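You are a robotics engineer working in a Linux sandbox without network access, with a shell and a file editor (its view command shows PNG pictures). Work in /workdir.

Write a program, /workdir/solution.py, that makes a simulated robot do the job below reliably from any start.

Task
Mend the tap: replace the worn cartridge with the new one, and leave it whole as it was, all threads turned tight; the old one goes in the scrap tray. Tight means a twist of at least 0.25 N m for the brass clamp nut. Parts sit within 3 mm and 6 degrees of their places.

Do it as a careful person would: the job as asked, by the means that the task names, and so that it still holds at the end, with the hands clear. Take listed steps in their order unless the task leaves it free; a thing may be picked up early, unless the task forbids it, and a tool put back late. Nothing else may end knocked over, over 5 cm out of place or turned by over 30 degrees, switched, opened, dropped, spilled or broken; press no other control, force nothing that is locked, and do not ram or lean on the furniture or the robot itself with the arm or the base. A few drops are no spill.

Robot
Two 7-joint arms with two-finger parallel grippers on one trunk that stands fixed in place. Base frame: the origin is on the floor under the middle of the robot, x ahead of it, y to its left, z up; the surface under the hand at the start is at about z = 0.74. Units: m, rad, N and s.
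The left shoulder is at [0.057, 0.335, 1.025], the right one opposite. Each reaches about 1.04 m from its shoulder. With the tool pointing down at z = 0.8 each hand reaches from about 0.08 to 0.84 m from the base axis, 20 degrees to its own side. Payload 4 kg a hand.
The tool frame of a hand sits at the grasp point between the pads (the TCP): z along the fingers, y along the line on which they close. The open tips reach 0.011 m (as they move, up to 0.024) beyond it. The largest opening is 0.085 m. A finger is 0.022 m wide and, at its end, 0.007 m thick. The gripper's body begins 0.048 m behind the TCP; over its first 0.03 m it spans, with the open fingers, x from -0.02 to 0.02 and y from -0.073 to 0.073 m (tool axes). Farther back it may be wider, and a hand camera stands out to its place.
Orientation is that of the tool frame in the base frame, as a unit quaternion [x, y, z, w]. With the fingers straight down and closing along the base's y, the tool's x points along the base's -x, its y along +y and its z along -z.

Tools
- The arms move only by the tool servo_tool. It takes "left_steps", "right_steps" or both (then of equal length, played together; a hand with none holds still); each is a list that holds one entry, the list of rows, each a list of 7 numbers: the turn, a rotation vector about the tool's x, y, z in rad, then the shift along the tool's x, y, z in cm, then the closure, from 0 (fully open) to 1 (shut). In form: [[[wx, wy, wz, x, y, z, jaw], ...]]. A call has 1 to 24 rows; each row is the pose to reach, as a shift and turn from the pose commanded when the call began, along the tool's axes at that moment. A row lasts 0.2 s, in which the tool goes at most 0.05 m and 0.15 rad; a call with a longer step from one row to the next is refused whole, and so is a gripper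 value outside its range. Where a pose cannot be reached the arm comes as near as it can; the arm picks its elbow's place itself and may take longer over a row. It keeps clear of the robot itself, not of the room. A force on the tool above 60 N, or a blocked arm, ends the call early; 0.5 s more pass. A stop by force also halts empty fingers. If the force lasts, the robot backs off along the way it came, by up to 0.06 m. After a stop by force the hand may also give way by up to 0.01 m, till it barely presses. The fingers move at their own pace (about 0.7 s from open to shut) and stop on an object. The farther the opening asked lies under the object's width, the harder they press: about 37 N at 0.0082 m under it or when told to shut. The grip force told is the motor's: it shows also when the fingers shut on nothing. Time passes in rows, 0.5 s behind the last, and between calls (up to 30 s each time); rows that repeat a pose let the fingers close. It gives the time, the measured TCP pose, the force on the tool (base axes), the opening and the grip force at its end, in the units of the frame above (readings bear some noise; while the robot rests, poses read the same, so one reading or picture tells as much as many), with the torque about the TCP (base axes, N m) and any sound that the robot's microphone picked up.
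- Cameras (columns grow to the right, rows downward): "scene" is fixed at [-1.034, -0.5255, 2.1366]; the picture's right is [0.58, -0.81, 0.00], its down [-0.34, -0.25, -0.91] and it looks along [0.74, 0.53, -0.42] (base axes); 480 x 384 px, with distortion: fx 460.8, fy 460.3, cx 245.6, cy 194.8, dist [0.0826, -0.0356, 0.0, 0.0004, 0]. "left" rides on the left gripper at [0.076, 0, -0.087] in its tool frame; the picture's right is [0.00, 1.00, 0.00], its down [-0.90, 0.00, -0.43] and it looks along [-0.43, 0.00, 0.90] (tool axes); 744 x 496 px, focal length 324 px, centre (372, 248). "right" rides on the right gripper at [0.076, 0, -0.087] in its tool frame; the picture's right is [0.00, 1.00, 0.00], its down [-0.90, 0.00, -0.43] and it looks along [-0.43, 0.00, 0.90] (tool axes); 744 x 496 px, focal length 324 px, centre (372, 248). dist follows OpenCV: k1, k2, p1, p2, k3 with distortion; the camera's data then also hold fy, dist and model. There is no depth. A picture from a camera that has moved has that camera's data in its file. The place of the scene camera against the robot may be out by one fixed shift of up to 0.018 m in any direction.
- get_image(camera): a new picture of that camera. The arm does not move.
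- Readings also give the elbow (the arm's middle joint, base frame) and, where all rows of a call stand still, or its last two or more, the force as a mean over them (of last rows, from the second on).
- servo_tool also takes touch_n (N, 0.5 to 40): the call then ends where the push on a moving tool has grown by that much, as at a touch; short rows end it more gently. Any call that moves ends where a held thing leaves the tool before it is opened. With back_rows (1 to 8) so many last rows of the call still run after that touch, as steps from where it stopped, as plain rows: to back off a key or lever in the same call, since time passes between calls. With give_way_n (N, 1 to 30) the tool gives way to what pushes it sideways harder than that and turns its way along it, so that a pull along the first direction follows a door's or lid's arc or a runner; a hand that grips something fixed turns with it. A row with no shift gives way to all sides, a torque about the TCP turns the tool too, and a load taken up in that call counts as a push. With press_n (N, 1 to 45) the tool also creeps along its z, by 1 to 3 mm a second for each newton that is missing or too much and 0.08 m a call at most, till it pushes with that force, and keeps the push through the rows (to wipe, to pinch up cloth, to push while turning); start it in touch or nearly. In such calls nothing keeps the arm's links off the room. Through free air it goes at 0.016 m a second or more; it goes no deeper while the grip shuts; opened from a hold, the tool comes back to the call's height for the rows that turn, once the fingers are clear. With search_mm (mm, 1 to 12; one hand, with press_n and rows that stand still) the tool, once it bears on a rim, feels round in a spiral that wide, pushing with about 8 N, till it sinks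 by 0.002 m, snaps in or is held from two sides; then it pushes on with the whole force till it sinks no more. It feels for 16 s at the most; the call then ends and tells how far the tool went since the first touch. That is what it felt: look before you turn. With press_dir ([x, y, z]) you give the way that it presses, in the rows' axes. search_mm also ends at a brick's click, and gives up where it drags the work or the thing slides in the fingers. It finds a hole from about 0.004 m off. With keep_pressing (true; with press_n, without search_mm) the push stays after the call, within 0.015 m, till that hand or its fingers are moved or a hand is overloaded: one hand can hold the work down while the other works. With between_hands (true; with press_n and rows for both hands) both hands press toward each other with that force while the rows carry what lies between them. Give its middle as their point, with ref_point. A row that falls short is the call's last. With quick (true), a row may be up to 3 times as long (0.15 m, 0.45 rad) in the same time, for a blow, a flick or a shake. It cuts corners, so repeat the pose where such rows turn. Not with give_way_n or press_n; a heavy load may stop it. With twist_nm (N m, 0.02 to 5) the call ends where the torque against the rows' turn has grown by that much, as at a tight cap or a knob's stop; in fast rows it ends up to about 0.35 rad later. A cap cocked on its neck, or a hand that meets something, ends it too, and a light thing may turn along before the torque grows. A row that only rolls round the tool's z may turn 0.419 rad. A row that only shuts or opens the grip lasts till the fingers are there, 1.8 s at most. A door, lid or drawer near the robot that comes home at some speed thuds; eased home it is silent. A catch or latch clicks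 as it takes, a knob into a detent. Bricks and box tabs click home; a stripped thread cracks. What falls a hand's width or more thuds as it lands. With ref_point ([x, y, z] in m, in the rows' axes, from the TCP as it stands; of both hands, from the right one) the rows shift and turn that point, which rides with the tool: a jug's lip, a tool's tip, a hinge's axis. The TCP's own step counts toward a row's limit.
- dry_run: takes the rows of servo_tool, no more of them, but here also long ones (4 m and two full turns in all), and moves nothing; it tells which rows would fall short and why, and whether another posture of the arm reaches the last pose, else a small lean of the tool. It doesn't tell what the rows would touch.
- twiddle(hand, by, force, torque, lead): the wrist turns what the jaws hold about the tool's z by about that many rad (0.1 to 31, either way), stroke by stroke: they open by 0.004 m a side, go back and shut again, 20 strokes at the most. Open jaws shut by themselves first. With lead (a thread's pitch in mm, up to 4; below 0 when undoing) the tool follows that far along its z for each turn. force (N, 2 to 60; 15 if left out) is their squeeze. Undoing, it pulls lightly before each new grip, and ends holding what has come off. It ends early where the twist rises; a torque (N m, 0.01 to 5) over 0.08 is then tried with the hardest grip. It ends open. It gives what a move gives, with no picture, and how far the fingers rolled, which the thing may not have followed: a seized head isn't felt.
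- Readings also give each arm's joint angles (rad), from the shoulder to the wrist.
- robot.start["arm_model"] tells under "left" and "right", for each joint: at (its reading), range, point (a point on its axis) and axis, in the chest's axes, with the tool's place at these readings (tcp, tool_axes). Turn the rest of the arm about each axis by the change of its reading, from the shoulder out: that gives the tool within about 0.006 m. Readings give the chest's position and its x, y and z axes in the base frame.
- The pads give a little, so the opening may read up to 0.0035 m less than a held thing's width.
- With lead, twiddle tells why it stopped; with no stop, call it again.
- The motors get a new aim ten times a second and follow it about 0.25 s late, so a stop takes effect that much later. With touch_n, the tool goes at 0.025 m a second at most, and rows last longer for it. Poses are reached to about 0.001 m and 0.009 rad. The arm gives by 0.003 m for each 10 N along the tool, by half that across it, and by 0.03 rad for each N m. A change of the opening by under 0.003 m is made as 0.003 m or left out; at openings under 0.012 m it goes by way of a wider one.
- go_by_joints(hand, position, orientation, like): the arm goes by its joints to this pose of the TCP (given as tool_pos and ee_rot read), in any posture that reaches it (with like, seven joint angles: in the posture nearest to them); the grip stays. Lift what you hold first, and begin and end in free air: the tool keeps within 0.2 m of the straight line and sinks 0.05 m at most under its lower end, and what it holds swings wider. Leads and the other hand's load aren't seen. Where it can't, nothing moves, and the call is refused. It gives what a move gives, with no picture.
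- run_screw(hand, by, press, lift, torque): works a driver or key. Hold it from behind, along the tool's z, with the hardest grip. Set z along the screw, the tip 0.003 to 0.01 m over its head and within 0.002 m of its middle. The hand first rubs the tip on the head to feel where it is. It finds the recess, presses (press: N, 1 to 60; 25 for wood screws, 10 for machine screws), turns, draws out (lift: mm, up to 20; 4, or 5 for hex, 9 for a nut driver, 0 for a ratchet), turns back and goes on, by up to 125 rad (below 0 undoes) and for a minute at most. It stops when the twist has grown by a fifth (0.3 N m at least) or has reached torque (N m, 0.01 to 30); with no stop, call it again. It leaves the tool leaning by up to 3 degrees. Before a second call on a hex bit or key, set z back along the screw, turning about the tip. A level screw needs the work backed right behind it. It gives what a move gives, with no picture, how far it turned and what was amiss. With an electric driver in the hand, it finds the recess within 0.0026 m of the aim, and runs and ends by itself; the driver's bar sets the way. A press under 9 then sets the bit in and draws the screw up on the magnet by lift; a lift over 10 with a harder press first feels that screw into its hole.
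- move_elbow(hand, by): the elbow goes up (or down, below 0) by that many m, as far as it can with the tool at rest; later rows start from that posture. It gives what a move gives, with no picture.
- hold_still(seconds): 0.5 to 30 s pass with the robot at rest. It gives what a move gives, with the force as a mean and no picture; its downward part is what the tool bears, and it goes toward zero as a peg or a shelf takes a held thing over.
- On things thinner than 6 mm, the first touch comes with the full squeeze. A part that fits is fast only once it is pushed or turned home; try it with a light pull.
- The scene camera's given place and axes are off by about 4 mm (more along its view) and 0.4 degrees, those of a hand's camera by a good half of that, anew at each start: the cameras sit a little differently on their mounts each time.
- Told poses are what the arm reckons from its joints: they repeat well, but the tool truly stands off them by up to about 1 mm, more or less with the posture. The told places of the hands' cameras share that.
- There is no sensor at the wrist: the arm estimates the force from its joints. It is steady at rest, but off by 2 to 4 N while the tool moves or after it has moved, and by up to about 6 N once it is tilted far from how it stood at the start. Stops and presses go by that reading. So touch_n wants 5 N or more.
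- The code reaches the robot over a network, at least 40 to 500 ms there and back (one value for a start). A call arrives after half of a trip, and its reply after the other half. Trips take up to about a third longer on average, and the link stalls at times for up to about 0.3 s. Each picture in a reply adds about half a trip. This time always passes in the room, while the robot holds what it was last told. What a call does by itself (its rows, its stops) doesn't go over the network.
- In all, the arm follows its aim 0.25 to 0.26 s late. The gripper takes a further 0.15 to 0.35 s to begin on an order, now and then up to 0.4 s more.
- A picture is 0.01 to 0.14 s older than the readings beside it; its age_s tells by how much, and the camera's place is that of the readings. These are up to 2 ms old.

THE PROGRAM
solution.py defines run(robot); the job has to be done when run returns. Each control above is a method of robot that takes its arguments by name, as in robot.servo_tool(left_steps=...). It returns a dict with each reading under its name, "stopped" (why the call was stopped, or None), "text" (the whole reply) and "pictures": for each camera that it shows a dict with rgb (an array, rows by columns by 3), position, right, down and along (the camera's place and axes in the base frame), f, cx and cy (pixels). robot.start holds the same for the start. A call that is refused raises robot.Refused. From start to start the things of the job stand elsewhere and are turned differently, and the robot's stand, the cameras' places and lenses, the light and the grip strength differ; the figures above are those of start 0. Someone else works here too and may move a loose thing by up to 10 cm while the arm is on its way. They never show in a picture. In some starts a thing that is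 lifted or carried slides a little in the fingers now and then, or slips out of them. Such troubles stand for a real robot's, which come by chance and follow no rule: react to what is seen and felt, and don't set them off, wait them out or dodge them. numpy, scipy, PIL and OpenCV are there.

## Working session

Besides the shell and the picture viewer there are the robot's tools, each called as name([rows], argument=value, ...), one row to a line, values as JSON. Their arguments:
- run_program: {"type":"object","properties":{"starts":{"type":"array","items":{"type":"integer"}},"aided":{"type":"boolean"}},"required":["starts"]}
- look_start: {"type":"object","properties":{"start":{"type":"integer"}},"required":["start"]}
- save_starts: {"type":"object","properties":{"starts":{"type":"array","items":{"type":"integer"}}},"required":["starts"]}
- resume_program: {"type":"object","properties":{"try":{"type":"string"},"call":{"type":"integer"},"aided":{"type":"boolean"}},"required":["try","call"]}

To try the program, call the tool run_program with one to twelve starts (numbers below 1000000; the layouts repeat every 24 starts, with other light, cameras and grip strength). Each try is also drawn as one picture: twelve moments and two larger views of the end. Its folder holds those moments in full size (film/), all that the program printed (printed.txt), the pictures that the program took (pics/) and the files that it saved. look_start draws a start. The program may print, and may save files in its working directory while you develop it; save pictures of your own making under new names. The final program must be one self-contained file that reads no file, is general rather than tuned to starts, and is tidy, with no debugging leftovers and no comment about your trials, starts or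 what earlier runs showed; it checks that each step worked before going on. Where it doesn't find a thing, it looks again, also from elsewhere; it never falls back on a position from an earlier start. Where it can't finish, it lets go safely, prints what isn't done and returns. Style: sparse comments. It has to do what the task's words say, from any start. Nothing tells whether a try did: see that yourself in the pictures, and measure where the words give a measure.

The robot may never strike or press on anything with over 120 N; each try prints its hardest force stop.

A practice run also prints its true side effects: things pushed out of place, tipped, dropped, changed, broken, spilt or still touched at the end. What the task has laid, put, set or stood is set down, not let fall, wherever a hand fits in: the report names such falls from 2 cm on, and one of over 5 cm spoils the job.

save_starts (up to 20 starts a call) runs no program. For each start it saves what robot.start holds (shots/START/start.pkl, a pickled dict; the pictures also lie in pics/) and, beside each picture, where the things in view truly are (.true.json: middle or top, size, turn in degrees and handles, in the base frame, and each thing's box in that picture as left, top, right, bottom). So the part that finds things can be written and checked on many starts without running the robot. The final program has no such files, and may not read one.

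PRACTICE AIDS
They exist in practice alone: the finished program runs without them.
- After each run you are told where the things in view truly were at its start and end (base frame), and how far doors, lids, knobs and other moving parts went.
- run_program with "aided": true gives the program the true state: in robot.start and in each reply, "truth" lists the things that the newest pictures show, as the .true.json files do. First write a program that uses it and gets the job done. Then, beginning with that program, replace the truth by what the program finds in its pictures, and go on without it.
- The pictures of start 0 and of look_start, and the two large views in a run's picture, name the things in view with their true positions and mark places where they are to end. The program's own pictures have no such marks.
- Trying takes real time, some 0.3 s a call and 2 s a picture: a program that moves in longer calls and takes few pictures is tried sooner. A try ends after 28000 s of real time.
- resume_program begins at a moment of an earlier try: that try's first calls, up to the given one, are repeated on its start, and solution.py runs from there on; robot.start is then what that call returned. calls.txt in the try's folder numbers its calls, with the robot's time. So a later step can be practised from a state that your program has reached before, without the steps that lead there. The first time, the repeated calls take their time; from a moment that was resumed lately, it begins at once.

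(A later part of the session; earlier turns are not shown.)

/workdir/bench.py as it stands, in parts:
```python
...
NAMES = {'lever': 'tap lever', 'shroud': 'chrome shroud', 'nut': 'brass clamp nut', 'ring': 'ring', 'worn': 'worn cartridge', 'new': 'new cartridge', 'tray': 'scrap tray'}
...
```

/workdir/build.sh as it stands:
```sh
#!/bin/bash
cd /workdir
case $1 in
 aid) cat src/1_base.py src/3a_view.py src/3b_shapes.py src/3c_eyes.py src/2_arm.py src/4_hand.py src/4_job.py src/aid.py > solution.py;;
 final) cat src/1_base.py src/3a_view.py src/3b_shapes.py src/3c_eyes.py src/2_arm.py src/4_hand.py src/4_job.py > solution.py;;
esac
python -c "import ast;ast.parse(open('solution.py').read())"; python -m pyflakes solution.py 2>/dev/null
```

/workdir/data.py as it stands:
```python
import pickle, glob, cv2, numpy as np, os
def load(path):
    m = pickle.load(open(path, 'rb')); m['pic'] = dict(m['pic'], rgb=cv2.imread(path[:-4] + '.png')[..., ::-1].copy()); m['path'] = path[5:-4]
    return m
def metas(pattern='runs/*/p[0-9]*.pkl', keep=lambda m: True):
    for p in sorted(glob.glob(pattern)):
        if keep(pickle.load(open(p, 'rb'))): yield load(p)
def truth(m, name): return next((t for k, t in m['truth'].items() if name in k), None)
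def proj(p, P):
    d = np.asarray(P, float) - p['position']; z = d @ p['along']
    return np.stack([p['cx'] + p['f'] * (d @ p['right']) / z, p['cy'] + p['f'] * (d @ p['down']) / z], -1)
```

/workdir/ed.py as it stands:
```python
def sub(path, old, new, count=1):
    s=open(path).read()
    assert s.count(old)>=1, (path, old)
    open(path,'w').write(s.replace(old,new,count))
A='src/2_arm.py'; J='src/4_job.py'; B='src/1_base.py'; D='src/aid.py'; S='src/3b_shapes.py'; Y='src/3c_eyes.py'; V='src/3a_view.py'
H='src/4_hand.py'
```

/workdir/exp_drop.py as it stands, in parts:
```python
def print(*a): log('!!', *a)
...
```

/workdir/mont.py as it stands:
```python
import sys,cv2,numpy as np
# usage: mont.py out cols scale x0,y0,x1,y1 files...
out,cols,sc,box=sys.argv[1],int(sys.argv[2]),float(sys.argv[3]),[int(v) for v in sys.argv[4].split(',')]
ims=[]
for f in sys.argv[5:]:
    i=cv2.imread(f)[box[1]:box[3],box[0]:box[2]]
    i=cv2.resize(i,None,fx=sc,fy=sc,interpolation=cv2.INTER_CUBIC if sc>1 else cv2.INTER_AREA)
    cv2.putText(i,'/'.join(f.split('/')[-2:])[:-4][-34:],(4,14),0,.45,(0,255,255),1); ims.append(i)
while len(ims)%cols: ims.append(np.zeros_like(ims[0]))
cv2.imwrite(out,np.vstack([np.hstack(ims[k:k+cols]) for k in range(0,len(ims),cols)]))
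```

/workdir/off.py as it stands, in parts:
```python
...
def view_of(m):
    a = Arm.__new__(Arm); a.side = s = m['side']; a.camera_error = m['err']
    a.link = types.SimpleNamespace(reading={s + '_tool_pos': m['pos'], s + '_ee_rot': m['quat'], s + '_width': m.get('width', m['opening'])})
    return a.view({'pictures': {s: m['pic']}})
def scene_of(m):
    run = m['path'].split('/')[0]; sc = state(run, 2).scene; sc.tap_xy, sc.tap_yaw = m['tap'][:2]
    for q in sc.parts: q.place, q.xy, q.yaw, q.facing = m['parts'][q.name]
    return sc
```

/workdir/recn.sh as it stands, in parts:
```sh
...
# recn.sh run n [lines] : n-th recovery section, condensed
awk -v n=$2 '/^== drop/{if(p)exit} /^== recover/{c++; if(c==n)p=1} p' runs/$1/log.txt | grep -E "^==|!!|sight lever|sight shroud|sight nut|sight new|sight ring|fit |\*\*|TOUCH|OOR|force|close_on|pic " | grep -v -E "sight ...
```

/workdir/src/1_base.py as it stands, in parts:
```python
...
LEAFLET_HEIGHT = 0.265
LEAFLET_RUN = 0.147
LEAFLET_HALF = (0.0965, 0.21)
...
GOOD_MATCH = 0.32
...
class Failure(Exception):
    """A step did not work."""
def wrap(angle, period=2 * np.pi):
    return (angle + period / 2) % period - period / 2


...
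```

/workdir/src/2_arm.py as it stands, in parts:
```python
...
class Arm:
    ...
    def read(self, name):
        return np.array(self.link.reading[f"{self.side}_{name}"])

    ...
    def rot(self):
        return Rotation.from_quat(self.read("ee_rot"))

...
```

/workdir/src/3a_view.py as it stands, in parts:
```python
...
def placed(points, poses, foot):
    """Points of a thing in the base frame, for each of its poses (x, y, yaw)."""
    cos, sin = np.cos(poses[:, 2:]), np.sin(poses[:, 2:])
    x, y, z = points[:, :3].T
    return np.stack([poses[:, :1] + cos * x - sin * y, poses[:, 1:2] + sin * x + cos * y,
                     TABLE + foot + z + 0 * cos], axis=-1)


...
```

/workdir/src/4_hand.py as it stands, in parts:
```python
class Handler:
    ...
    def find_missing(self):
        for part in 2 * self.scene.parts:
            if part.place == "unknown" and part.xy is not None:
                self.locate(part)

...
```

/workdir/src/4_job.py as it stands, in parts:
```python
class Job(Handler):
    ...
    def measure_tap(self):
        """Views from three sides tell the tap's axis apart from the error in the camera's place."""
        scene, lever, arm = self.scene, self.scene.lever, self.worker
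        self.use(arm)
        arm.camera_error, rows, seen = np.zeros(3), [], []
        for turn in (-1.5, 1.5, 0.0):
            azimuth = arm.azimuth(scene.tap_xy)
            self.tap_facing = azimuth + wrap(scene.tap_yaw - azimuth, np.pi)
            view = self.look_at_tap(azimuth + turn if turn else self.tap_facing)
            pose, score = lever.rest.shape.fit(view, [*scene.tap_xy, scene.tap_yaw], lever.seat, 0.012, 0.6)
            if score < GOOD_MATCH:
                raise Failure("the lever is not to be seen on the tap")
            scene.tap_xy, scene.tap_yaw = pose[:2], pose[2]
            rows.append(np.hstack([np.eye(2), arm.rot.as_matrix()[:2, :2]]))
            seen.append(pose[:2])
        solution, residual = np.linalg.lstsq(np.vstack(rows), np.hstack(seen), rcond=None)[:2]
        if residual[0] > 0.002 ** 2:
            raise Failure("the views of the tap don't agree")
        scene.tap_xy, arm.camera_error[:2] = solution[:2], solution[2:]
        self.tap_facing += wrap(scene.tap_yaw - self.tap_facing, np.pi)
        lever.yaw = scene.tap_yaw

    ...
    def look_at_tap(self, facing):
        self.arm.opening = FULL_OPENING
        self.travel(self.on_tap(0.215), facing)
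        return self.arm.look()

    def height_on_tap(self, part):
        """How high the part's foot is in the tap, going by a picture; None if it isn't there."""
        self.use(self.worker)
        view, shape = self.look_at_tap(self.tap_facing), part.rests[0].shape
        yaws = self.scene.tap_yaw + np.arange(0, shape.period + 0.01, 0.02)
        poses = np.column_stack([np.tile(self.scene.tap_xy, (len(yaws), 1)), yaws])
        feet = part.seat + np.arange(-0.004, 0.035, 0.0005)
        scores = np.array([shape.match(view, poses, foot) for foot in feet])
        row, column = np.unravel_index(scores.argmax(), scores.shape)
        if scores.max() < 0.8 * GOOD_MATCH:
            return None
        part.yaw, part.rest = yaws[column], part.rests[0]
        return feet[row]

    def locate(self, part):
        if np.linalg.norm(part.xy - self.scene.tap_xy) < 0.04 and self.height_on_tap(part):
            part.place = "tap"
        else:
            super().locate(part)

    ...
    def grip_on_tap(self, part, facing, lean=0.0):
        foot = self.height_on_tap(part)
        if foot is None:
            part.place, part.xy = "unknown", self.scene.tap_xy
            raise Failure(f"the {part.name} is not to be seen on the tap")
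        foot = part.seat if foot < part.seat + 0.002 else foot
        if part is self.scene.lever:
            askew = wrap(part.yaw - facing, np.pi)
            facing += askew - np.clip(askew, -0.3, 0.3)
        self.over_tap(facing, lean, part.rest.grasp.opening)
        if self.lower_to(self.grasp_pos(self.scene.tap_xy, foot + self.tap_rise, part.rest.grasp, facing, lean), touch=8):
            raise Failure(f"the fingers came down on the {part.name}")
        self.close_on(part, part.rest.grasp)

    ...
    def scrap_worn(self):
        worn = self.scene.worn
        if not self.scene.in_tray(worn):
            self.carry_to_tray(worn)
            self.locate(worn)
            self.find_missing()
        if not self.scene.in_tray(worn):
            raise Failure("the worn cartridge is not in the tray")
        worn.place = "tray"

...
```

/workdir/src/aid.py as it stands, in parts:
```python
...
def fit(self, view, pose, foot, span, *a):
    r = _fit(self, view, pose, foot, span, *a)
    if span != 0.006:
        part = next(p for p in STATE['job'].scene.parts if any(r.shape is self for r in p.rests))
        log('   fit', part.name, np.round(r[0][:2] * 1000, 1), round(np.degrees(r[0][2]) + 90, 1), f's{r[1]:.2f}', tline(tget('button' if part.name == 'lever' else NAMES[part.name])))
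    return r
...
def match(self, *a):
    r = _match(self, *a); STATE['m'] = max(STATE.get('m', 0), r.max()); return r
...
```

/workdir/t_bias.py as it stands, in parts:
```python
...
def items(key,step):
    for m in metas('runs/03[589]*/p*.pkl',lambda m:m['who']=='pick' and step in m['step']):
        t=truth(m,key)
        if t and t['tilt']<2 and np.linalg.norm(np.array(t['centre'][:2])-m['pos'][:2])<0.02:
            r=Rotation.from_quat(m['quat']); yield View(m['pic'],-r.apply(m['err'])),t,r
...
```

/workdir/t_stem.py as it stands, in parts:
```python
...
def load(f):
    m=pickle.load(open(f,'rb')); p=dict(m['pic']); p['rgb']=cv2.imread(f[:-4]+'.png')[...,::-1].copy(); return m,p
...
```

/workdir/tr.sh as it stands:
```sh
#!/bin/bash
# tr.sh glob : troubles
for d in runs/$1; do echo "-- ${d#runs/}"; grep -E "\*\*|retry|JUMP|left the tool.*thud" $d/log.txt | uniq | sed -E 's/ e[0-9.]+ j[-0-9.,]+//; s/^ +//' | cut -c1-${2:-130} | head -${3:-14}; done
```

View /workdir/v/a.png

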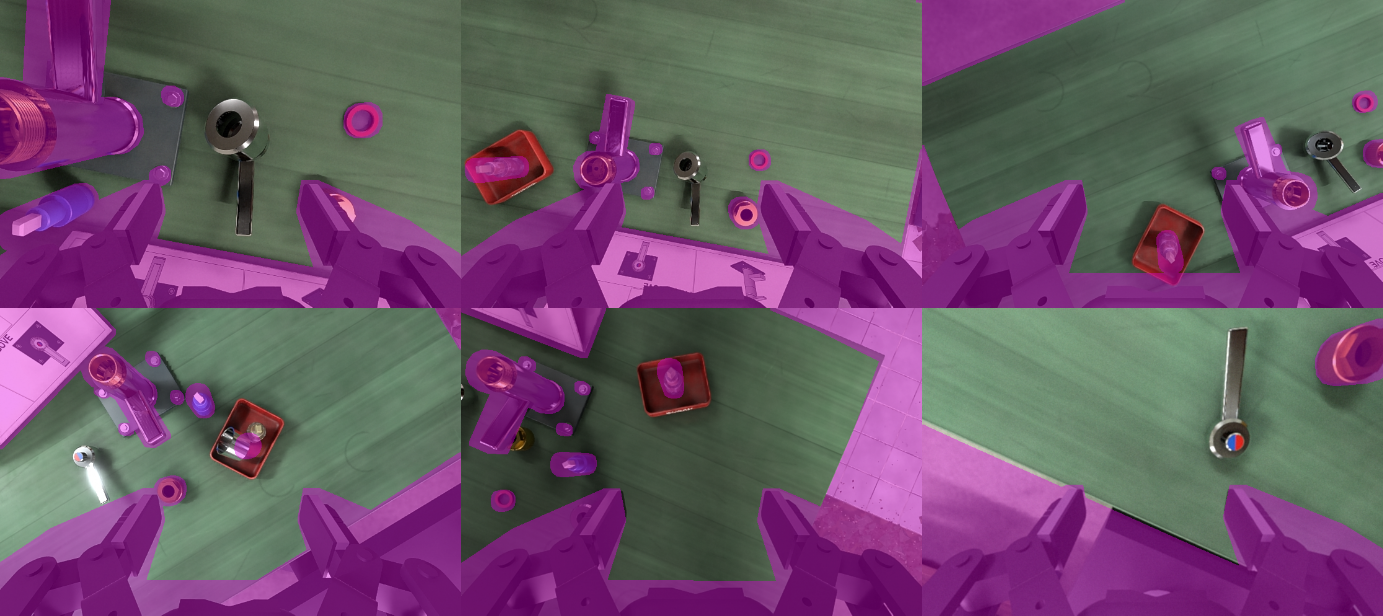

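```bash
cd /workdir && for d in runs/04[78]_*; do echo "${d#runs/} $(awk '/^== measure/{p=1} /^== take off the lever/{p=0} p&&/fit lever/{match($0,/\] [-0-9.]+ s[0-9.]+/); printf "%s ", substr($0,RSTART+2,RLENGTH-2)} p&&/   tap/{printf "%s", $0}' $d/log.txt | cut -c1-100) $(grep -E '   height' $d/log.txt | head -5 | awk '{printf "%s:%s/%s ", substr($2,1,3), $(NF-8), $(NF-7)}')"; done; grep -h "   height" runs/048_start3/log.txt | head -6
```

```text
047_start1 -89.6 s0.60 -90.0 s0.60 -90.0 s0.59    tap [645.4 200.7] -90.02759035168472 [ 1.9 -0.4  0. ] lev:s0.59/-90.0 shr:s0.50/-90.0 nut:s0.54/-61.4 rin:s0.41/-90.0 wor:s0.33/83.0 
047_start11 89.4 s0.64 90.2 s0.54 90.1 s0.63    tap [556.  -98.8] 90.06366197723675 [-0.4  1.   0. ] lev:s0.63/90.1 shr:s0.45/90.1 nut:s0.52/121.0 rin:s0.35/90.1 wor:s0.45/91.2 
047_start14 -88.6 s0.55 -89.8 s0.53 -89.6 s0.54    tap [694.9 101.1] -89.6456184882642 [-0.3  1.8  0. ] lev:s0.51/-88.5 shr:s0.38/-89.6 nut:s0.46/-48.4 rin:s0.47/-89.6 wor:s0.39/-88.5 
047_start6 -88.8 s0.59 -90.1 s0.56 -89.2 s0.55    tap [643.9 250.4] -89.1999846476069 [2.3 1.3 0. ] lev:s0.52/270.6 shr:s0.46/-89.2 nut:s0.46/-56.0 rin:s0.40/-89.2 wor:s0.40/90.7 
048_start13 89.2 s0.69 88.2 s0.50 90.1 s0.71    tap [555.1 -99.8] 90.12732395447352 [-0.5  0.4  0. ] lev:s0.70/90.1 shr:s0.38/90.1 nut:s0.51/118.8 rin:s0.40/90.1 wor:s0.41/266.6 
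048_start16 270.2 s0.60 270.3 s0.47 269.4 s0.55    tap [643.8  99.1] 269.3994518531845 [-1.3 -2.9  0. ] lev:s0.53/269.4 shr:s0.45/269.4 nut:s0.45/302.6 rin:s0.36/269.4 wor:s0.32/270.5 
048_start3 270.9 s0.59 269.8 s0.53 270.4 s0.57    tap [694.3 150.4] 270.3543815117358 [-0.8 -0.2  0. ] lev:s0.53/270.4 shr:s0.50/270.4 nut:s0.53/300.1 rin:s0.41/270.4 wor:s0.34/444.5 
048_start7 270.1 s0.62 269.3 s0.49 269.2 s0.53    tap [694.1 249.9] 269.2084659214742 [-2.  -0.4  0. ] lev:s0.51/269.2 shr:s0.39/269.2 nut:s0.48/300.1 rin:s0.36/269.2 wor:s0.38/270.4 
   height lever 0.5 s0.53 270.4 |tap leve 656 150 z890 y-90 t0
   height shroud -1.0 s0.50 270.4 |chrome s 695 150 z850 y-90 t0
   height nut 1.0 s0.53 300.1 |ass clam 695 150 z856 y-90 t0
   height ring -2.5 s0.41 270.4 |d thrust 695 151 z870 y-90 t1
   height worn cartridge -1.0 s0.34 444.5 |orn cart 695 151 z834 y-90 t1
```

```bash
cd /workdir && cat > bench3.py <<'E'
# height_on_tap scores: present on top vs absent
import collections
from multiprocessing import Pool
from bench import *
from off import view_of, scene_of
def one(path):
    m = load(path); out = []
    if 'measure' in m['step']: return out
    sc = scene_of(m); view = view_of(m)
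    on = [k for k, n in NAMES.items() if (t := truth(m, n)) and 'centre' in t and np.linalg.norm(np.array(t['centre'][:2]) - sc.tap_xy) < 0.05 and t['centre'][2] > .82]
    top = next((k for k in NAMES if k in on), None)
    for key in list(NAMES)[:6]:
        part = getattr(sc, key); shape = part.rests[0].shape
        if key != top and (key in on or part.place == 'tap'): continue
        yaws = sc.tap_yaw + np.arange(0, shape.period + 0.01, 0.04); poses = np.column_stack([np.tile(sc.tap_xy, (len(yaws), 1)), yaws])
        feet = part.seat + np.arange(-0.004, 0.035, 0.001); S = np.array([shape.match(view, poses, f).max() for f in feet])
        out.append((key, key == top, S.max(), m['path'], top, (feet[S.argmax()] + .74 - truth(m, NAMES[key])['foot_top_z'][0]) * 1000 if key == top else 0))
    return out
if __name__ == '__main__':
    paths = [p for g in sys.argv[1].split(',') for p in sorted(glob.glob(f'runs/{g}/p[0-9]*.pkl')) if pickle.load(open(p, 'rb'))['who'] == 'look_at_tap']
    G = collections.defaultdict(list)
    for r in sum(Pool().map(one, paths, 4), []): G[r[:2]].append(r)
    for k, v in sorted(G.items()):
        v.sort(key=lambda r: r[2] * (1 if k[1] else -1))
        print(k, len(v), np.round(np.percentile([r[2] for r in v], [0, 50, 100]), 2), 'dz', np.round(np.percentile([r[5] for r in v], [0, 50, 100]), 1), [(r[3], r[4]) for r in v[:2]])
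E
time python bench3.py '045*,046*,047*,048*'
```

```text
('lever', False) 98 [0. 0. 0.] dz [0. 0. 0.] [('045_start17/p07', 'shroud'), ('045_start17/p09', 'nut')]
('lever', True) 26 [0.45 0.54 0.7 ] dz [-1.  0.  1.] [('045_start20/p33', 'lever'), ('047_start14/p05', 'lever')]
('new', False) 109 [0.   0.   0.06] dz [0. 0. 0.] [('048_start13/p13', 'worn'), ('048_start13/p11', 'ring')]
('new', True) 7 [0.39 0.55 0.56] dz [-4. -3. -2.] [('045_start17/p21', 'new'), ('045_start17/p28', 'new')]
('nut', False) 52 [0.   0.01 0.2 ] dz [0. 0. 0.] [('047_start14/p91', None), ('047_start14/p96', None)]
('nut', True) 20 [0.44 0.49 0.54] dz [-2.  1.  2.] [('045_start21/p09', 'nut'), ('046_start0/p09', 'nut')]
('ring', False) 32 [0.   0.   0.03] dz [0. 0. 0.] [('047_start14/p91', None), ('047_start14/p96', None)]
('ring', True) 20 [0.32 0.4  0.47] dz [-4. -1.  2.] [('045_start21/p11', 'ring'), ('045_start18/p11', 'ring')]
('shroud', False) 72 [0.03 0.11 0.17] dz [0. 0. 0.] [('047_start14/p58', None), ('047_start1/p13', 'worn')]
('shroud', True) 26 [0.3  0.45 0.52] dz [-4.  0.  2.] [('045_start21/p07', 'shroud'), ('045_start20/p08', 'shroud')]
('worn', False) 20 [0.02 0.07 0.21] dz [0. 0. 0.] [('047_start14/p58', None), ('047_start14/p91', None)]
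('worn', True) 20 [0.3  0.39 0.45] dz [-4. -2.  2.] [('045_start19/p13', 'worn'), ('045_start18/p13', 'worn')]
real	0m37.395s
user	1m11.712s
sys	0m1.460s
```

```bash
cd /workdir && python - <<'E'
from ed import *
s=open(J).read()
a=s.index("        for turn in (-1.5, 1.5, 0.0):"); b=s.index("        solution, residual")
s=s[:a]+'''        for turn in (-1.5, 1.5, 0.0, -0.8, 0.8):
            azimuth = arm.azimuth(scene.tap_xy)
            self.tap_facing = azimuth + wrap(scene.tap_yaw - azimuth, np.pi)
            view = self.look_at_tap(azimuth + turn if turn else self.tap_facing)
            pose, score = lever.rest.shape.fit(view, [*scene.tap_xy, scene.tap_yaw], lever.seat, 0.012, 0.6)
            if score > GOOD_MATCH:
                scene.tap_xy, scene.tap_yaw = pose[:2], pose[2]
                rows.append(np.hstack([np.eye(2), arm.rot.as_matrix()[:2, :2]]))
                seen.append(pose[:2])
            if len(seen) == 3:
                break
        else:
            raise Failure("the lever is not to be seen on the tap")
'''+s[b:]
a=s.index("        view, shape = self.look_at_tap(self.tap_facing), part.rests[0].shape"); b=s.index("    def locate(self, part):")
s=s[:a]+'''        shape = part.rests[0].shape
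        yaws = self.scene.tap_yaw + np.arange(0, shape.period + 0.01, 0.02)
        poses = np.column_stack([np.tile(self.scene.tap_xy, (len(yaws), 1)), yaws])
        feet = part.seat + np.arange(-0.004, 0.035, 0.0005)
        for turn in (0.0, 0.9, -0.9):
            view = self.look_at_tap(self.tap_facing + turn)
            scores = np.array([shape.match(view, poses, foot) for foot in feet])
            if scores.max() > 0.8 * GOOD_MATCH:
                row, column = np.unravel_index(scores.argmax(), scores.shape)
                part.yaw, part.rest = yaws[column], part.rests[0]
                return feet[row]
        return None

'''+s[b:]
open(J,'w').write(s)
sub(J,"foot < part.seat + 0.002 else foot","foot < part.seat + 0.0035 else foot")
sub(J,'''            self.locate(worn)
            self.find_missing()
''','''            self.locate(self.scene.tray)
            self.locate(worn)
''')
E
./build.sh aid
```

```text
(no output)
```

run_program(starts=[17,21,22,4,14,6,12,19], aided=true)

```text
start 17: the program ran to its end; ended at 624 s after 344 calls; force stops 0; side effects: none; picture: runs/049_start17/film.png
truly, at the start (base frame, m): new cartridge middle [0.525, 0.115, 0.777], turned -153.0 degrees; chrome shroud middle [0.645, 0.15, 0.87], turned -90.0 degrees; tap lever middle [0.606, 0.15, 0.908], turned -90.0 degrees; scrap tray top [0.577, -0.105, 0.744], turned -12.0 degrees; scrap tray middle [0.577, -0.105, 0.754], turned -12.0 degrees
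truly, at the end (base frame, m): chrome shroud middle [0.645, 0.15, 0.87], turned -73.0 degrees; tap lever middle [0.606, 0.151, 0.908], turned -91.0 degrees; hot and cold button middle [0.645, 0.15, 0.92], turned -91.0 degrees; worn cartridge middle [0.575, -0.105, 0.781], turned -115.0 degrees; scrap tray top [0.577, -0.105, 0.744], turned -12.0 degrees
hdraw the hand: The cartridge is replaced and the tap is whole.

start 21: the program ran to its end; ended at 732 s after 330 calls; force stops 0; side effects: none; picture: runs/049_start21/film.png
truly, at the start (base frame, m): new cartridge middle [0.568, 0.17, 0.777], turned 177.0 degrees; chrome shroud middle [0.645, 0.1, 0.87], turned -90.0 degrees; tap lever middle [0.606, 0.1, 0.908], turned -90.0 degrees; hot and cold button middle [0.645, 0.1, 0.92], turned -90.0 degrees; scrap tray top [0.541, -0.092, 0.744], turned 174.0 degrees; scrap tray middle [0.541, -0.092, 0.754], turned 174.0 degrees
truly, at the end (base frame, m): chrome shroud middle [0.645, 0.1, 0.87], turned -68.0 degrees; tap lever middle [0.606, 0.1, 0.908], turned -90.0 degrees; hot and cold button middle [0.645, 0.1, 0.92], turned -90.0 degrees; worn cartridge middle [0.542, -0.094, 0.781], turned -110.0 degrees; scrap tray top [0.541, -0.092, 0.744], turned 174.0 degrees
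hdraw the hand: The cartridge is replaced and the tap is whole.

start 22: the program ran to its end; ended at 737 s after 343 calls; force stops 0; side effects: none; picture: runs/049_start22/film.png
truly, at the start (base frame, m): new cartridge middle [0.665, 0.046, 0.777], turned 78.0 degrees; chrome shroud middle [0.645, 0.2, 0.87], turned -90.0 degrees; tap lever middle [0.606, 0.2, 0.908], turned -90.0 degrees; hot and cold button middle [0.645, 0.2, 0.92], turned -90.0 degrees; scrap tray top [0.622, -0.184, 0.744], turned -56.0 degrees
truly, at the end (base frame, m): chrome shroud middle [0.645, 0.2, 0.87], turned -78.0 degrees; tap lever middle [0.606, 0.2, 0.908], turned -90.0 degrees; hot and cold button middle [0.645, 0.2, 0.92], turned -90.0 degrees; worn cartridge middle [0.623, -0.182, 0.781], turned -120.0 degrees; scrap tray top [0.622, -0.184, 0.744], turned -56.0 degrees
fit the shroud: retry: the shroud left the fingers
hdraw the hand: The cartridge is replaced and the tap is whole.

start 4: the program ran to its end; ended at 637 s after 362 calls; force stops 0; side effects: none; picture: runs/049_start4/film.png
truly, at the start (base frame, m): new cartridge middle [0.55, -0.072, 0.777], turned 67.0 degrees; chrome shroud middle [0.645, 0.1, 0.87], turned -90.0 degrees; tap lever middle [0.606, 0.1, 0.908], turned -90.0 degrees; hot and cold button middle [0.645, 0.1, 0.92], turned -90.0 degrees; scrap tray top [0.727, -0.144, 0.744], turned -51.0 degrees
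truly, at the end (base frame, m): chrome shroud middle [0.645, 0.1, 0.87], turned -91.0 degrees; tap lever middle [0.606, 0.1, 0.908], turned -89.0 degrees; hot and cold button middle [0.645, 0.1, 0.92], turned -89.0 degrees; worn cartridge middle [0.725, -0.144, 0.781], turned -104.0 degrees; scrap tray top [0.727, -0.144, 0.744], turned -51.0 degrees
fit the lever: retry: the lever left the fingers
hdraw the hand: The cartridge is replaced and the tap is whole.

start 14: the program ran to its end; ended at 722 s after 359 calls; force stops 0; side effects: none; picture: runs/049_start14/film.png
truly, at the start (base frame, m): new cartridge middle [0.559, -0.057, 0.777], turned 154.0 degrees; chrome shroud middle [0.695, 0.1, 0.87], turned -90.0 degrees; tap lever middle [0.656, 0.1, 0.908], turned -90.0 degrees; hot and cold button middle [0.695, 0.1, 0.92], turned -90.0 degrees; scrap tray top [0.604, -0.217, 0.744], turned -82.0 degrees
truly, at the end (base frame, m): chrome shroud middle [0.695, 0.1, 0.87], turned -96.0 degrees; tap lever middle [0.656, 0.1, 0.908], turned -90.0 degrees; hot and cold button middle [0.695, 0.1, 0.92], turned -90.0 degrees; worn cartridge middle [0.602, -0.212, 0.781], turned -115.0 degrees; scrap tray top [0.604, -0.217, 0.744], turned -82.0 degrees
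 new cartridge: retry: the new cartridge left the fingers
hdraw the hand: The cartridge is replaced and the tap is whole.

start 6: the program ran to its end; ended at 681 s after 345 calls; force stops 0; side effects: none; picture: runs/049_start6/film.png
truly, at the start (base frame, m): new cartridge middle [0.78, 0.204, 0.777], turned 133.0 degrees; chrome shroud middle [0.645, 0.25, 0.87], turned -90.0 degrees; tap lever middle [0.606, 0.25, 0.908], turned -90.0 degrees; hot and cold button middle [0.645, 0.25, 0.92], turned -90.0 degrees; scrap tray top [0.528, 0.077, 0.744], turned 116.0 degrees; scrap tray middle [0.528, 0.077, 0.754], turned 116.0 degrees
truly, at the end (base frame, m): chrome shroud middle [0.645, 0.25, 0.87], turned -79.0 degrees; tap lever middle [0.606, 0.25, 0.908], turned -89.0 degrees; hot and cold button middle [0.645, 0.25, 0.92], turned -89.0 degrees; worn cartridge middle [0.528, 0.076, 0.781], turned -109.0 degrees; scrap tray top [0.528, 0.077, 0.744], turned 116.0 degrees
hdraw the hand: The cartridge is replaced and the tap is whole.

start 12: the program ran to its end; ended at 750 s after 343 calls; force stops 0; side effects: none; picture: runs/049_start12/film.png
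truly, at the start (base frame, m): new cartridge middle [0.521, 0.185, 0.777], turned 129.0 degrees; chrome shroud middle [0.695, 0.15, 0.87], turned -90.0 degrees; tap lever middle [0.656, 0.15, 0.908], turned -90.0 degrees; hot and cold button middle [0.695, 0.15, 0.92], turned -90.0 degrees; scrap tray top [0.67, -0.069, 0.744], turned 168.0 degrees
truly, at the end (base frame, m): chrome shroud middle [0.695, 0.15, 0.87], turned -74.0 degrees; tap lever middle [0.656, 0.15, 0.908], turned -91.0 degrees; hot and cold button middle [0.695, 0.15, 0.92], turned -91.0 degrees; worn cartridge middle [0.668, -0.068, 0.781], turned -109.0 degrees; scrap tray top [0.67, -0.069, 0.744], turned 168.0 degrees
hdraw the hand: The cartridge is replaced and the tap is whole.

start 19: the program ran to its end; ended at 569 s after 330 calls; force stops 0; side effects: none; picture: runs/049_start19/film.png
truly, at the start (base frame, m): new cartridge middle [0.438, -0.058, 0.777], turned -110.0 degrees; chrome shroud middle [0.555, -0.1, 0.87], turned 90.0 degrees; tap lever middle [0.594, -0.1, 0.908], turned 90.0 degrees; hot and cold button middle [0.555, -0.1, 0.92], turned 90.0 degrees; scrap tray top [0.647, 0.061, 0.744], turned 90.0 degrees; tap leaflet middle [0.349, -0.319, 0.873], turned 97.0 degrees; scrap tray middle [0.647, 0.061, 0.754], turned 90.0 degrees
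truly, at the end (base frame, m): chrome shroud middle [0.555, -0.1, 0.87], turned 64.0 degrees; tap lever middle [0.594, -0.1, 0.908], turned 90.0 degrees; hot and cold button middle [0.555, -0.1, 0.92], turned 90.0 degrees; worn cartridge middle [0.648, 0.062, 0.781], turned 100.0 degrees; scrap tray top [0.647, 0.061, 0.744], turned 90.0 degrees; tap leaflet middle [0.349, -0.319, 0.873], turned 97.0 degrees
hdraw the hand: The cartridge is replaced and the tap is whole.
```

```bash
cd /workdir; cp -r src keep/src_049; ./tr.sh '049*' 120 8; grep -h -E "!! (seat|searched)" runs/049*/log.txt | awk '{k=$2" "$3; v[k]=v[k]" "$NF} END{for(k in v) print k, v[k]}'; ls v pics | head -40
```

```text
-- 049_start12
sight scrap tray 0.58078706  s0.58 [667. -62.] JUMP |scrap tr 670 -69 z740 y168 t0
** slid brass clamp nut [-2.3 -0.2 10.9] 0 -126 -> [-2.5  0.  14.5] 0 -124
-- 049_start14
** slid brass clamp nut [ 1.3  0.2 10.9] 0 -124 -> [ 1.6  0.  14.2] 0 -124
** slid new cartridge [-0.   0.4 43.2] 1 -180 -> [ 34.2  -4.6 175.4] 3 107
360 _on/over/over_tap/travel l 667.6 69.4 960.4 f-1.351 F -1 -0 0 T0.07 w0.0 g32 the held thing left the tool;  heard: t
!! retry: the new cartridge left the fingers
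** changed |new cart 679 37 z748 y30 t3 -> |new cart 682 35 z748 y27 t0
sight new cartridge 0.6625785  s0.66 [680.  39.] JUMP |new cart 682 35 z748 y27 t0
** slid new cartridge [1.2 0.5 3. ] 0 121 -> [1.6 0.  6.6] 7 123
sight scrap tray 0.342804  s0.34 [ 599. -204.] JUMP |scrap tr 604 -217 z740 y-82 t0
-- 049_start17
-- 049_start19
sight scrap tray 0.6477343  s0.65 [648.  62.] JUMP |scrap tr 647 61 z740 y90 t0
-- 049_start21
-- 049_start22
** slid red thrust ring [-0.7 -0.4 18.9] 1 -90 -> [-0.2 -0.7 19. ] 1 -100
** changed |d thrust 413 161 z742 y-126 t1 -> |d thrust 413 160 z740 y-126 t0
** slid red thrust ring [-0.7 -0.5 20.6] 0 -100 -> [-1.6 -0.  22.9] 0 -104
** slid chrome shroud [-0.6 -0.2 12.5] 0 -79 -> [ -8.7  17.6 100.2] 0 -81
!! retry: the shroud left the fingers
sight shroud 0.6841866  s0.68 [509.  88.] JUMP |chrome s 508 88 z740 y-106 t0
-- 049_start4
** slid tap lever [ 1.1 -0.2 -4.3] 0 -90 -> [ 72.  -30.4 164.9] 134 -55
548 _on/over/over_tap/travel l 636.4 186.8 914.5 f0.100 F 1 1 -0 T0.05 w29.4 g0 the held thing left the tool;  heard: th
!! retry: the lever left the fingers
sight lever 0.41573983 r3 y43 s0.42 [692. 240.] JUMP |d cold b 706 224 z739 y-49 t134
** changed |tap leve 730 257 z730 y-49 t134 -> |tap leve 730 257 z727 y44 t91
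** slid tap lever [-37.3  16.2   5.9] 91 2 -> [-37.6  15.6   5.9] 45 80
** changed |tap leve 604 329 z718 y89 t46 -> |tap leve 600 323 z740 y64 t0
sight lever 0.674634  s0.67 [564. 339.] JUMP |d cold b 564 340 z764 y64 t0
-- 049_start6
** slid brass clamp nut [ 0.9  0.1 12.5] 0 -140 -> [ 0.4 -0.4 12.1] 0 -145
** slid brass clamp nut [ 0.4 -0.4 12.1] 0 -145 -> [-0.2  0.5 15.4] 0 -146
** slid new cartridge [ 0.3  0.7 44.1] 0 180 -> [ 0.5 -0.7 47.9] 0 -180
seat nut  -0.5 -0.5 -0.1 -0.1 -0.5 -0.2 -0.3 0.0
seat new  0.2 0.0 0.1 0.0 0.1 0.1 0.0 -0.1
seat shroud  -0.5 -0.3 -0.3 -0.1 0.0 -0.1 0.0 -0.2
searched nut  7.8]
seat lever  0.3 0.2 0.4 0.2 0.1 0.3 0.3 0.3
seat ring  -0.3 -0.4 -0.3 -0.2 -0.2 -0.2 -0.2 -0.4
pics:

v:
a.png
b.png
scene.png
sheet0.png
sheet1.png
sheet2.png
```

View /workdir/runs/049_start22/film.png

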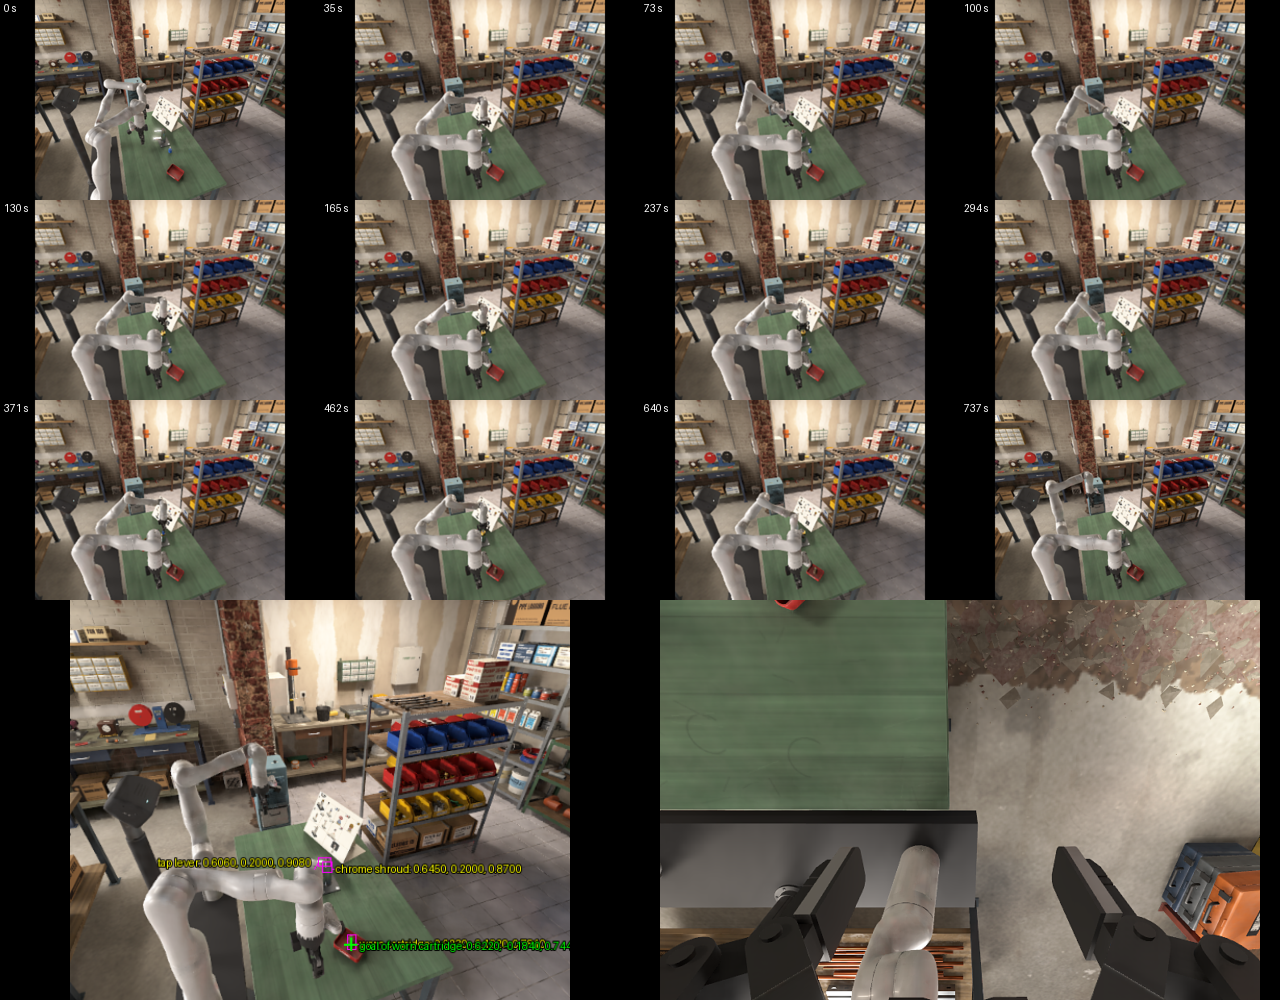

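```bash
cd /workdir && cat > t10.py <<'E'
from off import *
best = []
for p in sorted(glob.glob('runs/04[89]_*/p[0-9]*.pkl')):
    m = pickle.load(open(p, 'rb')); run = p.split('/')[1]
    if m['who'] not in ('lookouts', 'survey', 'look_from_above'): continue
    L = pickle.load(open(f'runs/{run}/state2.pkl', 'rb'))['leaflet']
    if not L: continue
    C = placed(np.array([(LEAFLET_HALF[0] - LEAFLET_RUN * t, y, LEAFLET_HEIGHT * t) for y, t in ((-.21, 1), (.21, 1), (.21, 0), (-.21, 0))]), np.array([[*L['xy'], L['yaw']]]), 0)[0]
    uv = proj(m['pic'], C)
    if (((C - m['pic']['position']) @ m['pic']['along']) > 0.05).all() and (uv > -20).all() and (uv < (764, 400)).all(): best.append((cv2.contourArea(uv.astype(np.float32), True), p, uv))
best.sort(key=lambda b: -b[0]); print([(int(b[0]), b[1]) for b in best[:3]])
_, p, uv = best[0]
cv2.imwrite('v/a.png', cv2.warpPerspective(cv2.imread(p[:-4] + '.png'), cv2.getPerspectiveTransform(uv.astype(np.float32), np.float32([(0, 0), (1100, 0), (1100, 790), (0, 790)])), (1100, 790), flags=cv2.INTER_CUBIC))
E
python t10.py; ls -d runs/00* | head -20
```

```text
[]
runs/003_start2
runs/004_start1
runs/005_start1
runs/006_start1
runs/007_start1
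runs/008_start1
runs/009_start1Traceback (most recent call last):
  File "/workdir/t10.py", line 12, in <module>
    _, p, uv = best[0]
               ~~~~^^^
IndexError: list index out of range
```

View /workdir/v/a.png

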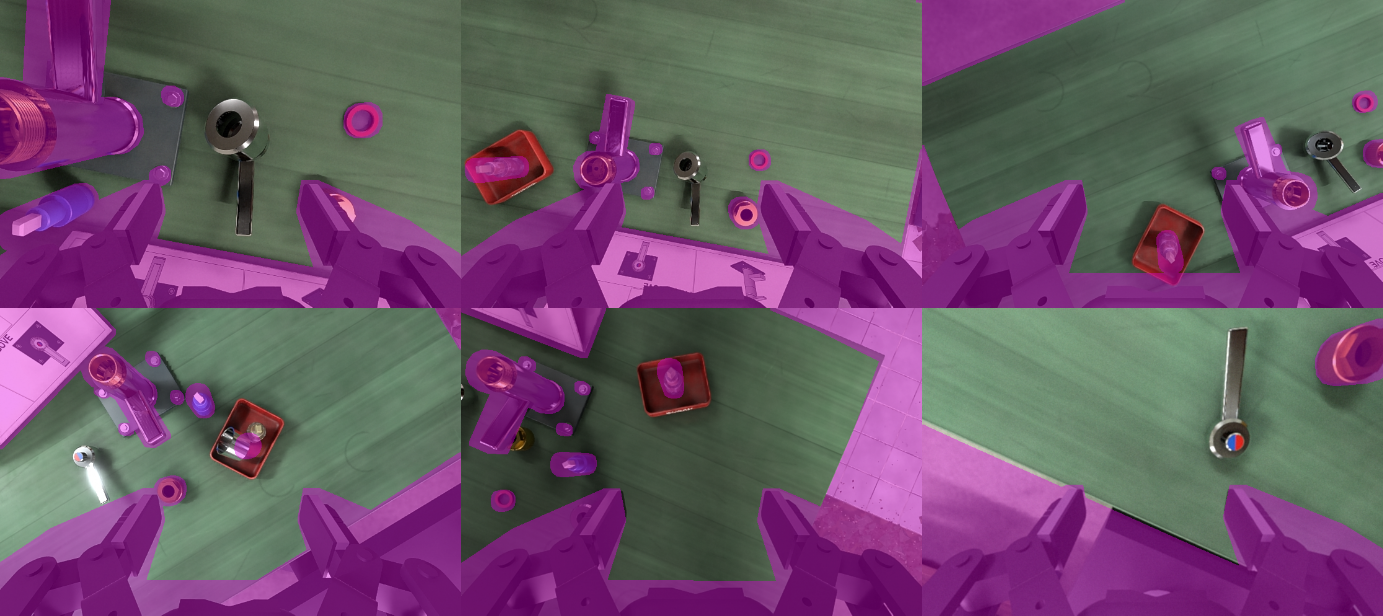

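```bash
cd /workdir && for d in runs/00[3-7]*; do echo $d $(ls $d $d/pics 2>/dev/null | grep -E "png" | tr '\n' ' ' | cut -c1-300); done; python mont.py v/a.png 4 0.45 0,0,744,496 $(ls runs/003_start2/*.png runs/004_start1/*.png | grep -v film | head -16)
```

```text
runs/003_start2 film.png leaf0.png leaf1.png leaf2.png leaf3.png leaf4.png 000_left.png 000_right.png 000_scene.png 003_right.png 005_right.png 008_right.png 010_right.png 013_right.png
runs/004_start1 film.png v0.png v1.png v2.png v3.png v4.png v5.png v6.png v7.png 000_left.png 000_right.png 000_scene.png 004_left.png 006_left.png 008_left.png 011_left.png 013_left.png 015_left.png 018_left.png 021_left.png
runs/005_start1 a0.png a1.png a2.png a3.png a4.png film.png 000_left.png 000_right.png 000_scene.png 004_left.png 006_left.png 008_left.png 010_left.png 021_left.png
runs/006_start1 a2.png a3.png a4.png film.png 000_left.png 000_right.png 000_scene.png 006_left.png 008_left.png 019_left.png
runs/007_start1 a0.png a1.png a2.png a3.png a4.png film.png 020_left.png 022_left.png 029_left.png 034_left.png 038_left.png 047_left.png
```

View /workdir/v/a.png

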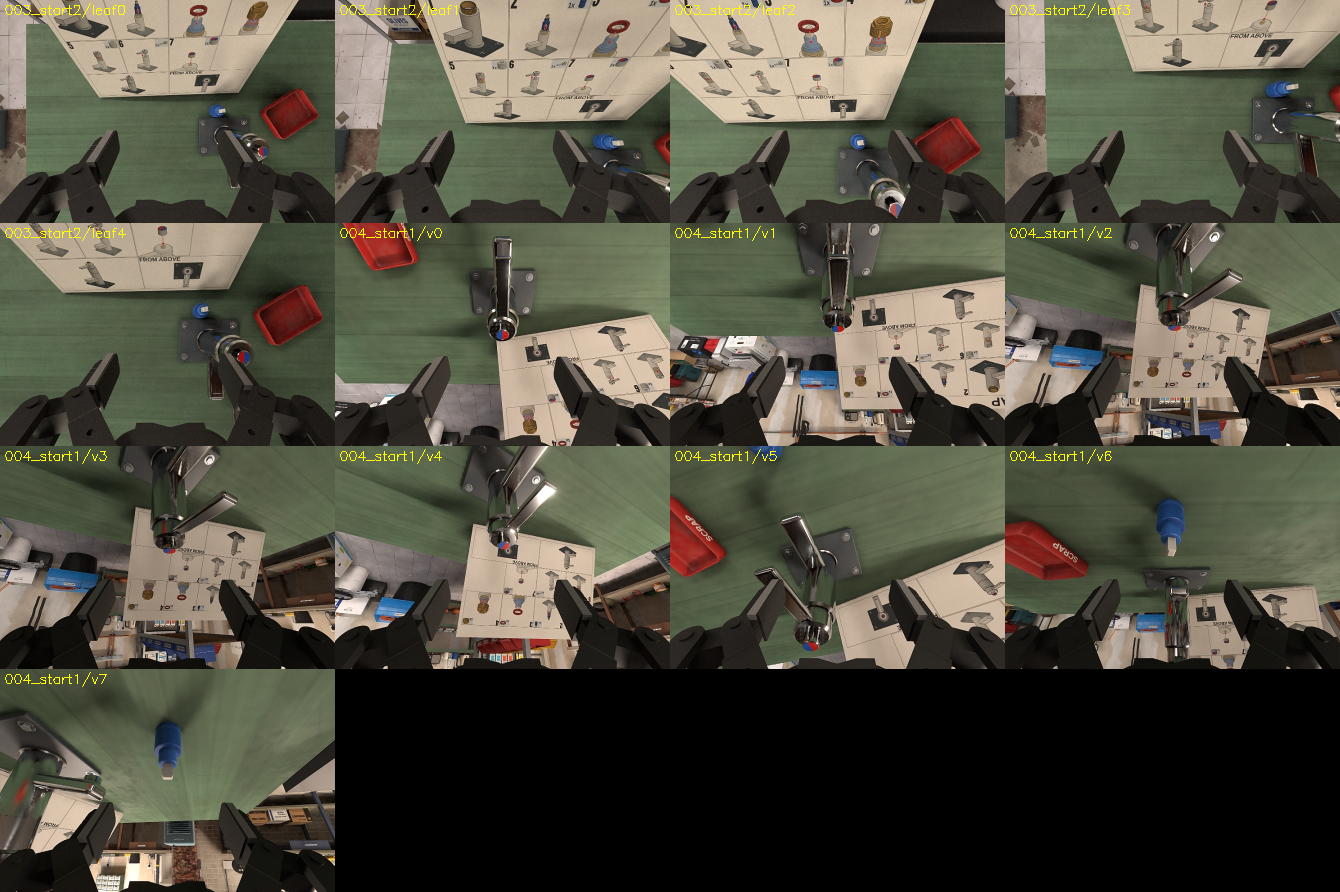

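```bash
cd /workdir && grep -n -E "^==|changed \|(ass clam|tap leve)|thud" runs/048_start16/log.txt | sed -E 's/ e[0-9.]+ j[-0-9.,]+//; s/ F [-0-9 ]+ T[-0-9.]+//' | cut -c1-150 | sed -n '9,70p'
```

```text
183:== fit the new cartridge state 8 call 140
184:== drop nut
197:   ** changed |ass clam 521 79 z854 y157 t43 -> |ass clam 486 80 z736 y156 t149
199:343 let_fall/set_opening l 523.4 86.1 891.0 f-1.336 w85.1 g0  heard: thud 
200:   ** changed |ass clam 486 80 z736 y156 t149 -> |ass clam 489 84 z740 y149 t180
203:== recover nut |ass clam 489 84 z740 y149 t180
233:   ** changed |ass clam 359 -114 z738 y-67 t99 -> |ass clam 396 -101 z740 y-76 t180
262:   ** changed |ass clam 371 -115 z739 y114 t90 -> |ass clam 374 -122 z733 y115 t90
285:   ** changed |ass clam 365 -117 z739 y136 t9 -> |ass clam 369 -119 z740 y141 t0
310:== result nut t180>0 67c 
311:== drop lever
322:   ** changed |ass clam 464 172 z740 y174 t0 -> |ass clam 459 166 z740 y174 t0
323:   ** changed |tap leve 516 211 z874 y-57 t27 -> |tap leve 482 217 z740 y-22 t3
324:521 let_fall/set_opening l 549.1 230.8 911.2 f0.481 w85.1 g0  heard: thud 
327:== recover lever |tap leve 482 217 z740 y-22 t3
354:== result lever t3>0 18c 
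355:== drop shroud
365:   ** changed |ass clam 459 166 z740 y174 t0 -> |ass clam 462 170 z740 y169 t0
370:== recover shroud |chrome s 473 83 z737 y134 t160
450:== result shrou t160>0 50c 
451:== drop lever
461:   ** changed |tap leve 655 -10 z864 y177 t15 -> |tap leve 631 -170 z730 y-150 t134
462:700 let_fall/set_opening l 651.2 -49.3 896.0 f-1.580 w85.1 g0  heard: thud 
465:== recover lever |tap leve 631 -170 z730 y-150 t134
478:   ** changed |tap leve 631 -170 z730 y-150 t134 -> |tap leve 630 -170 z727 y-61 t91
492:   ** changed |tap leve 353 -90 z713 y13 t48 -> |tap leve 350 -87 z740 y7 t0
519:== result lever t134>0 33c 
520:== drop lever
531:   ** changed |ass clam 462 170 z740 y169 t0 -> |ass clam 451 177 z740 y157 t0
532:   ** changed |tap leve 579 192 z870 y80 t21 -> |tap leve 439 141 z727 y-14 t91
533:786 let_fall/set_opening l 539.4 195.0 911.8 f-0.156 w85.1 g0  heard: thud 
536:== recover lever |tap leve 439 141 z727 y-20 t90
559:   ** changed |ass clam 451 178 z740 y157 t0 -> |ass clam 457 192 z740 y155 t0
589:   ** changed |tap leve 348 197 z712 y-86 t47 -> |tap leve 348 198 z730 y-84 t14
591:   ** changed |tap leve 348 198 z730 y-84 t14 -> |tap leve 349 206 z740 y-92 t0
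621:== result lever t90>0 53c 
622:== drop shroud
640:== recover shroud |chrome s 1210 -33 z127 y-146 t148
642:921 back/recover/lift l 587.6 -30.9 931.7 f-0.390 w85.1 g0  heard: thud 
2132:== result shrou t148>180 1008c  mm, not on the shroud
```

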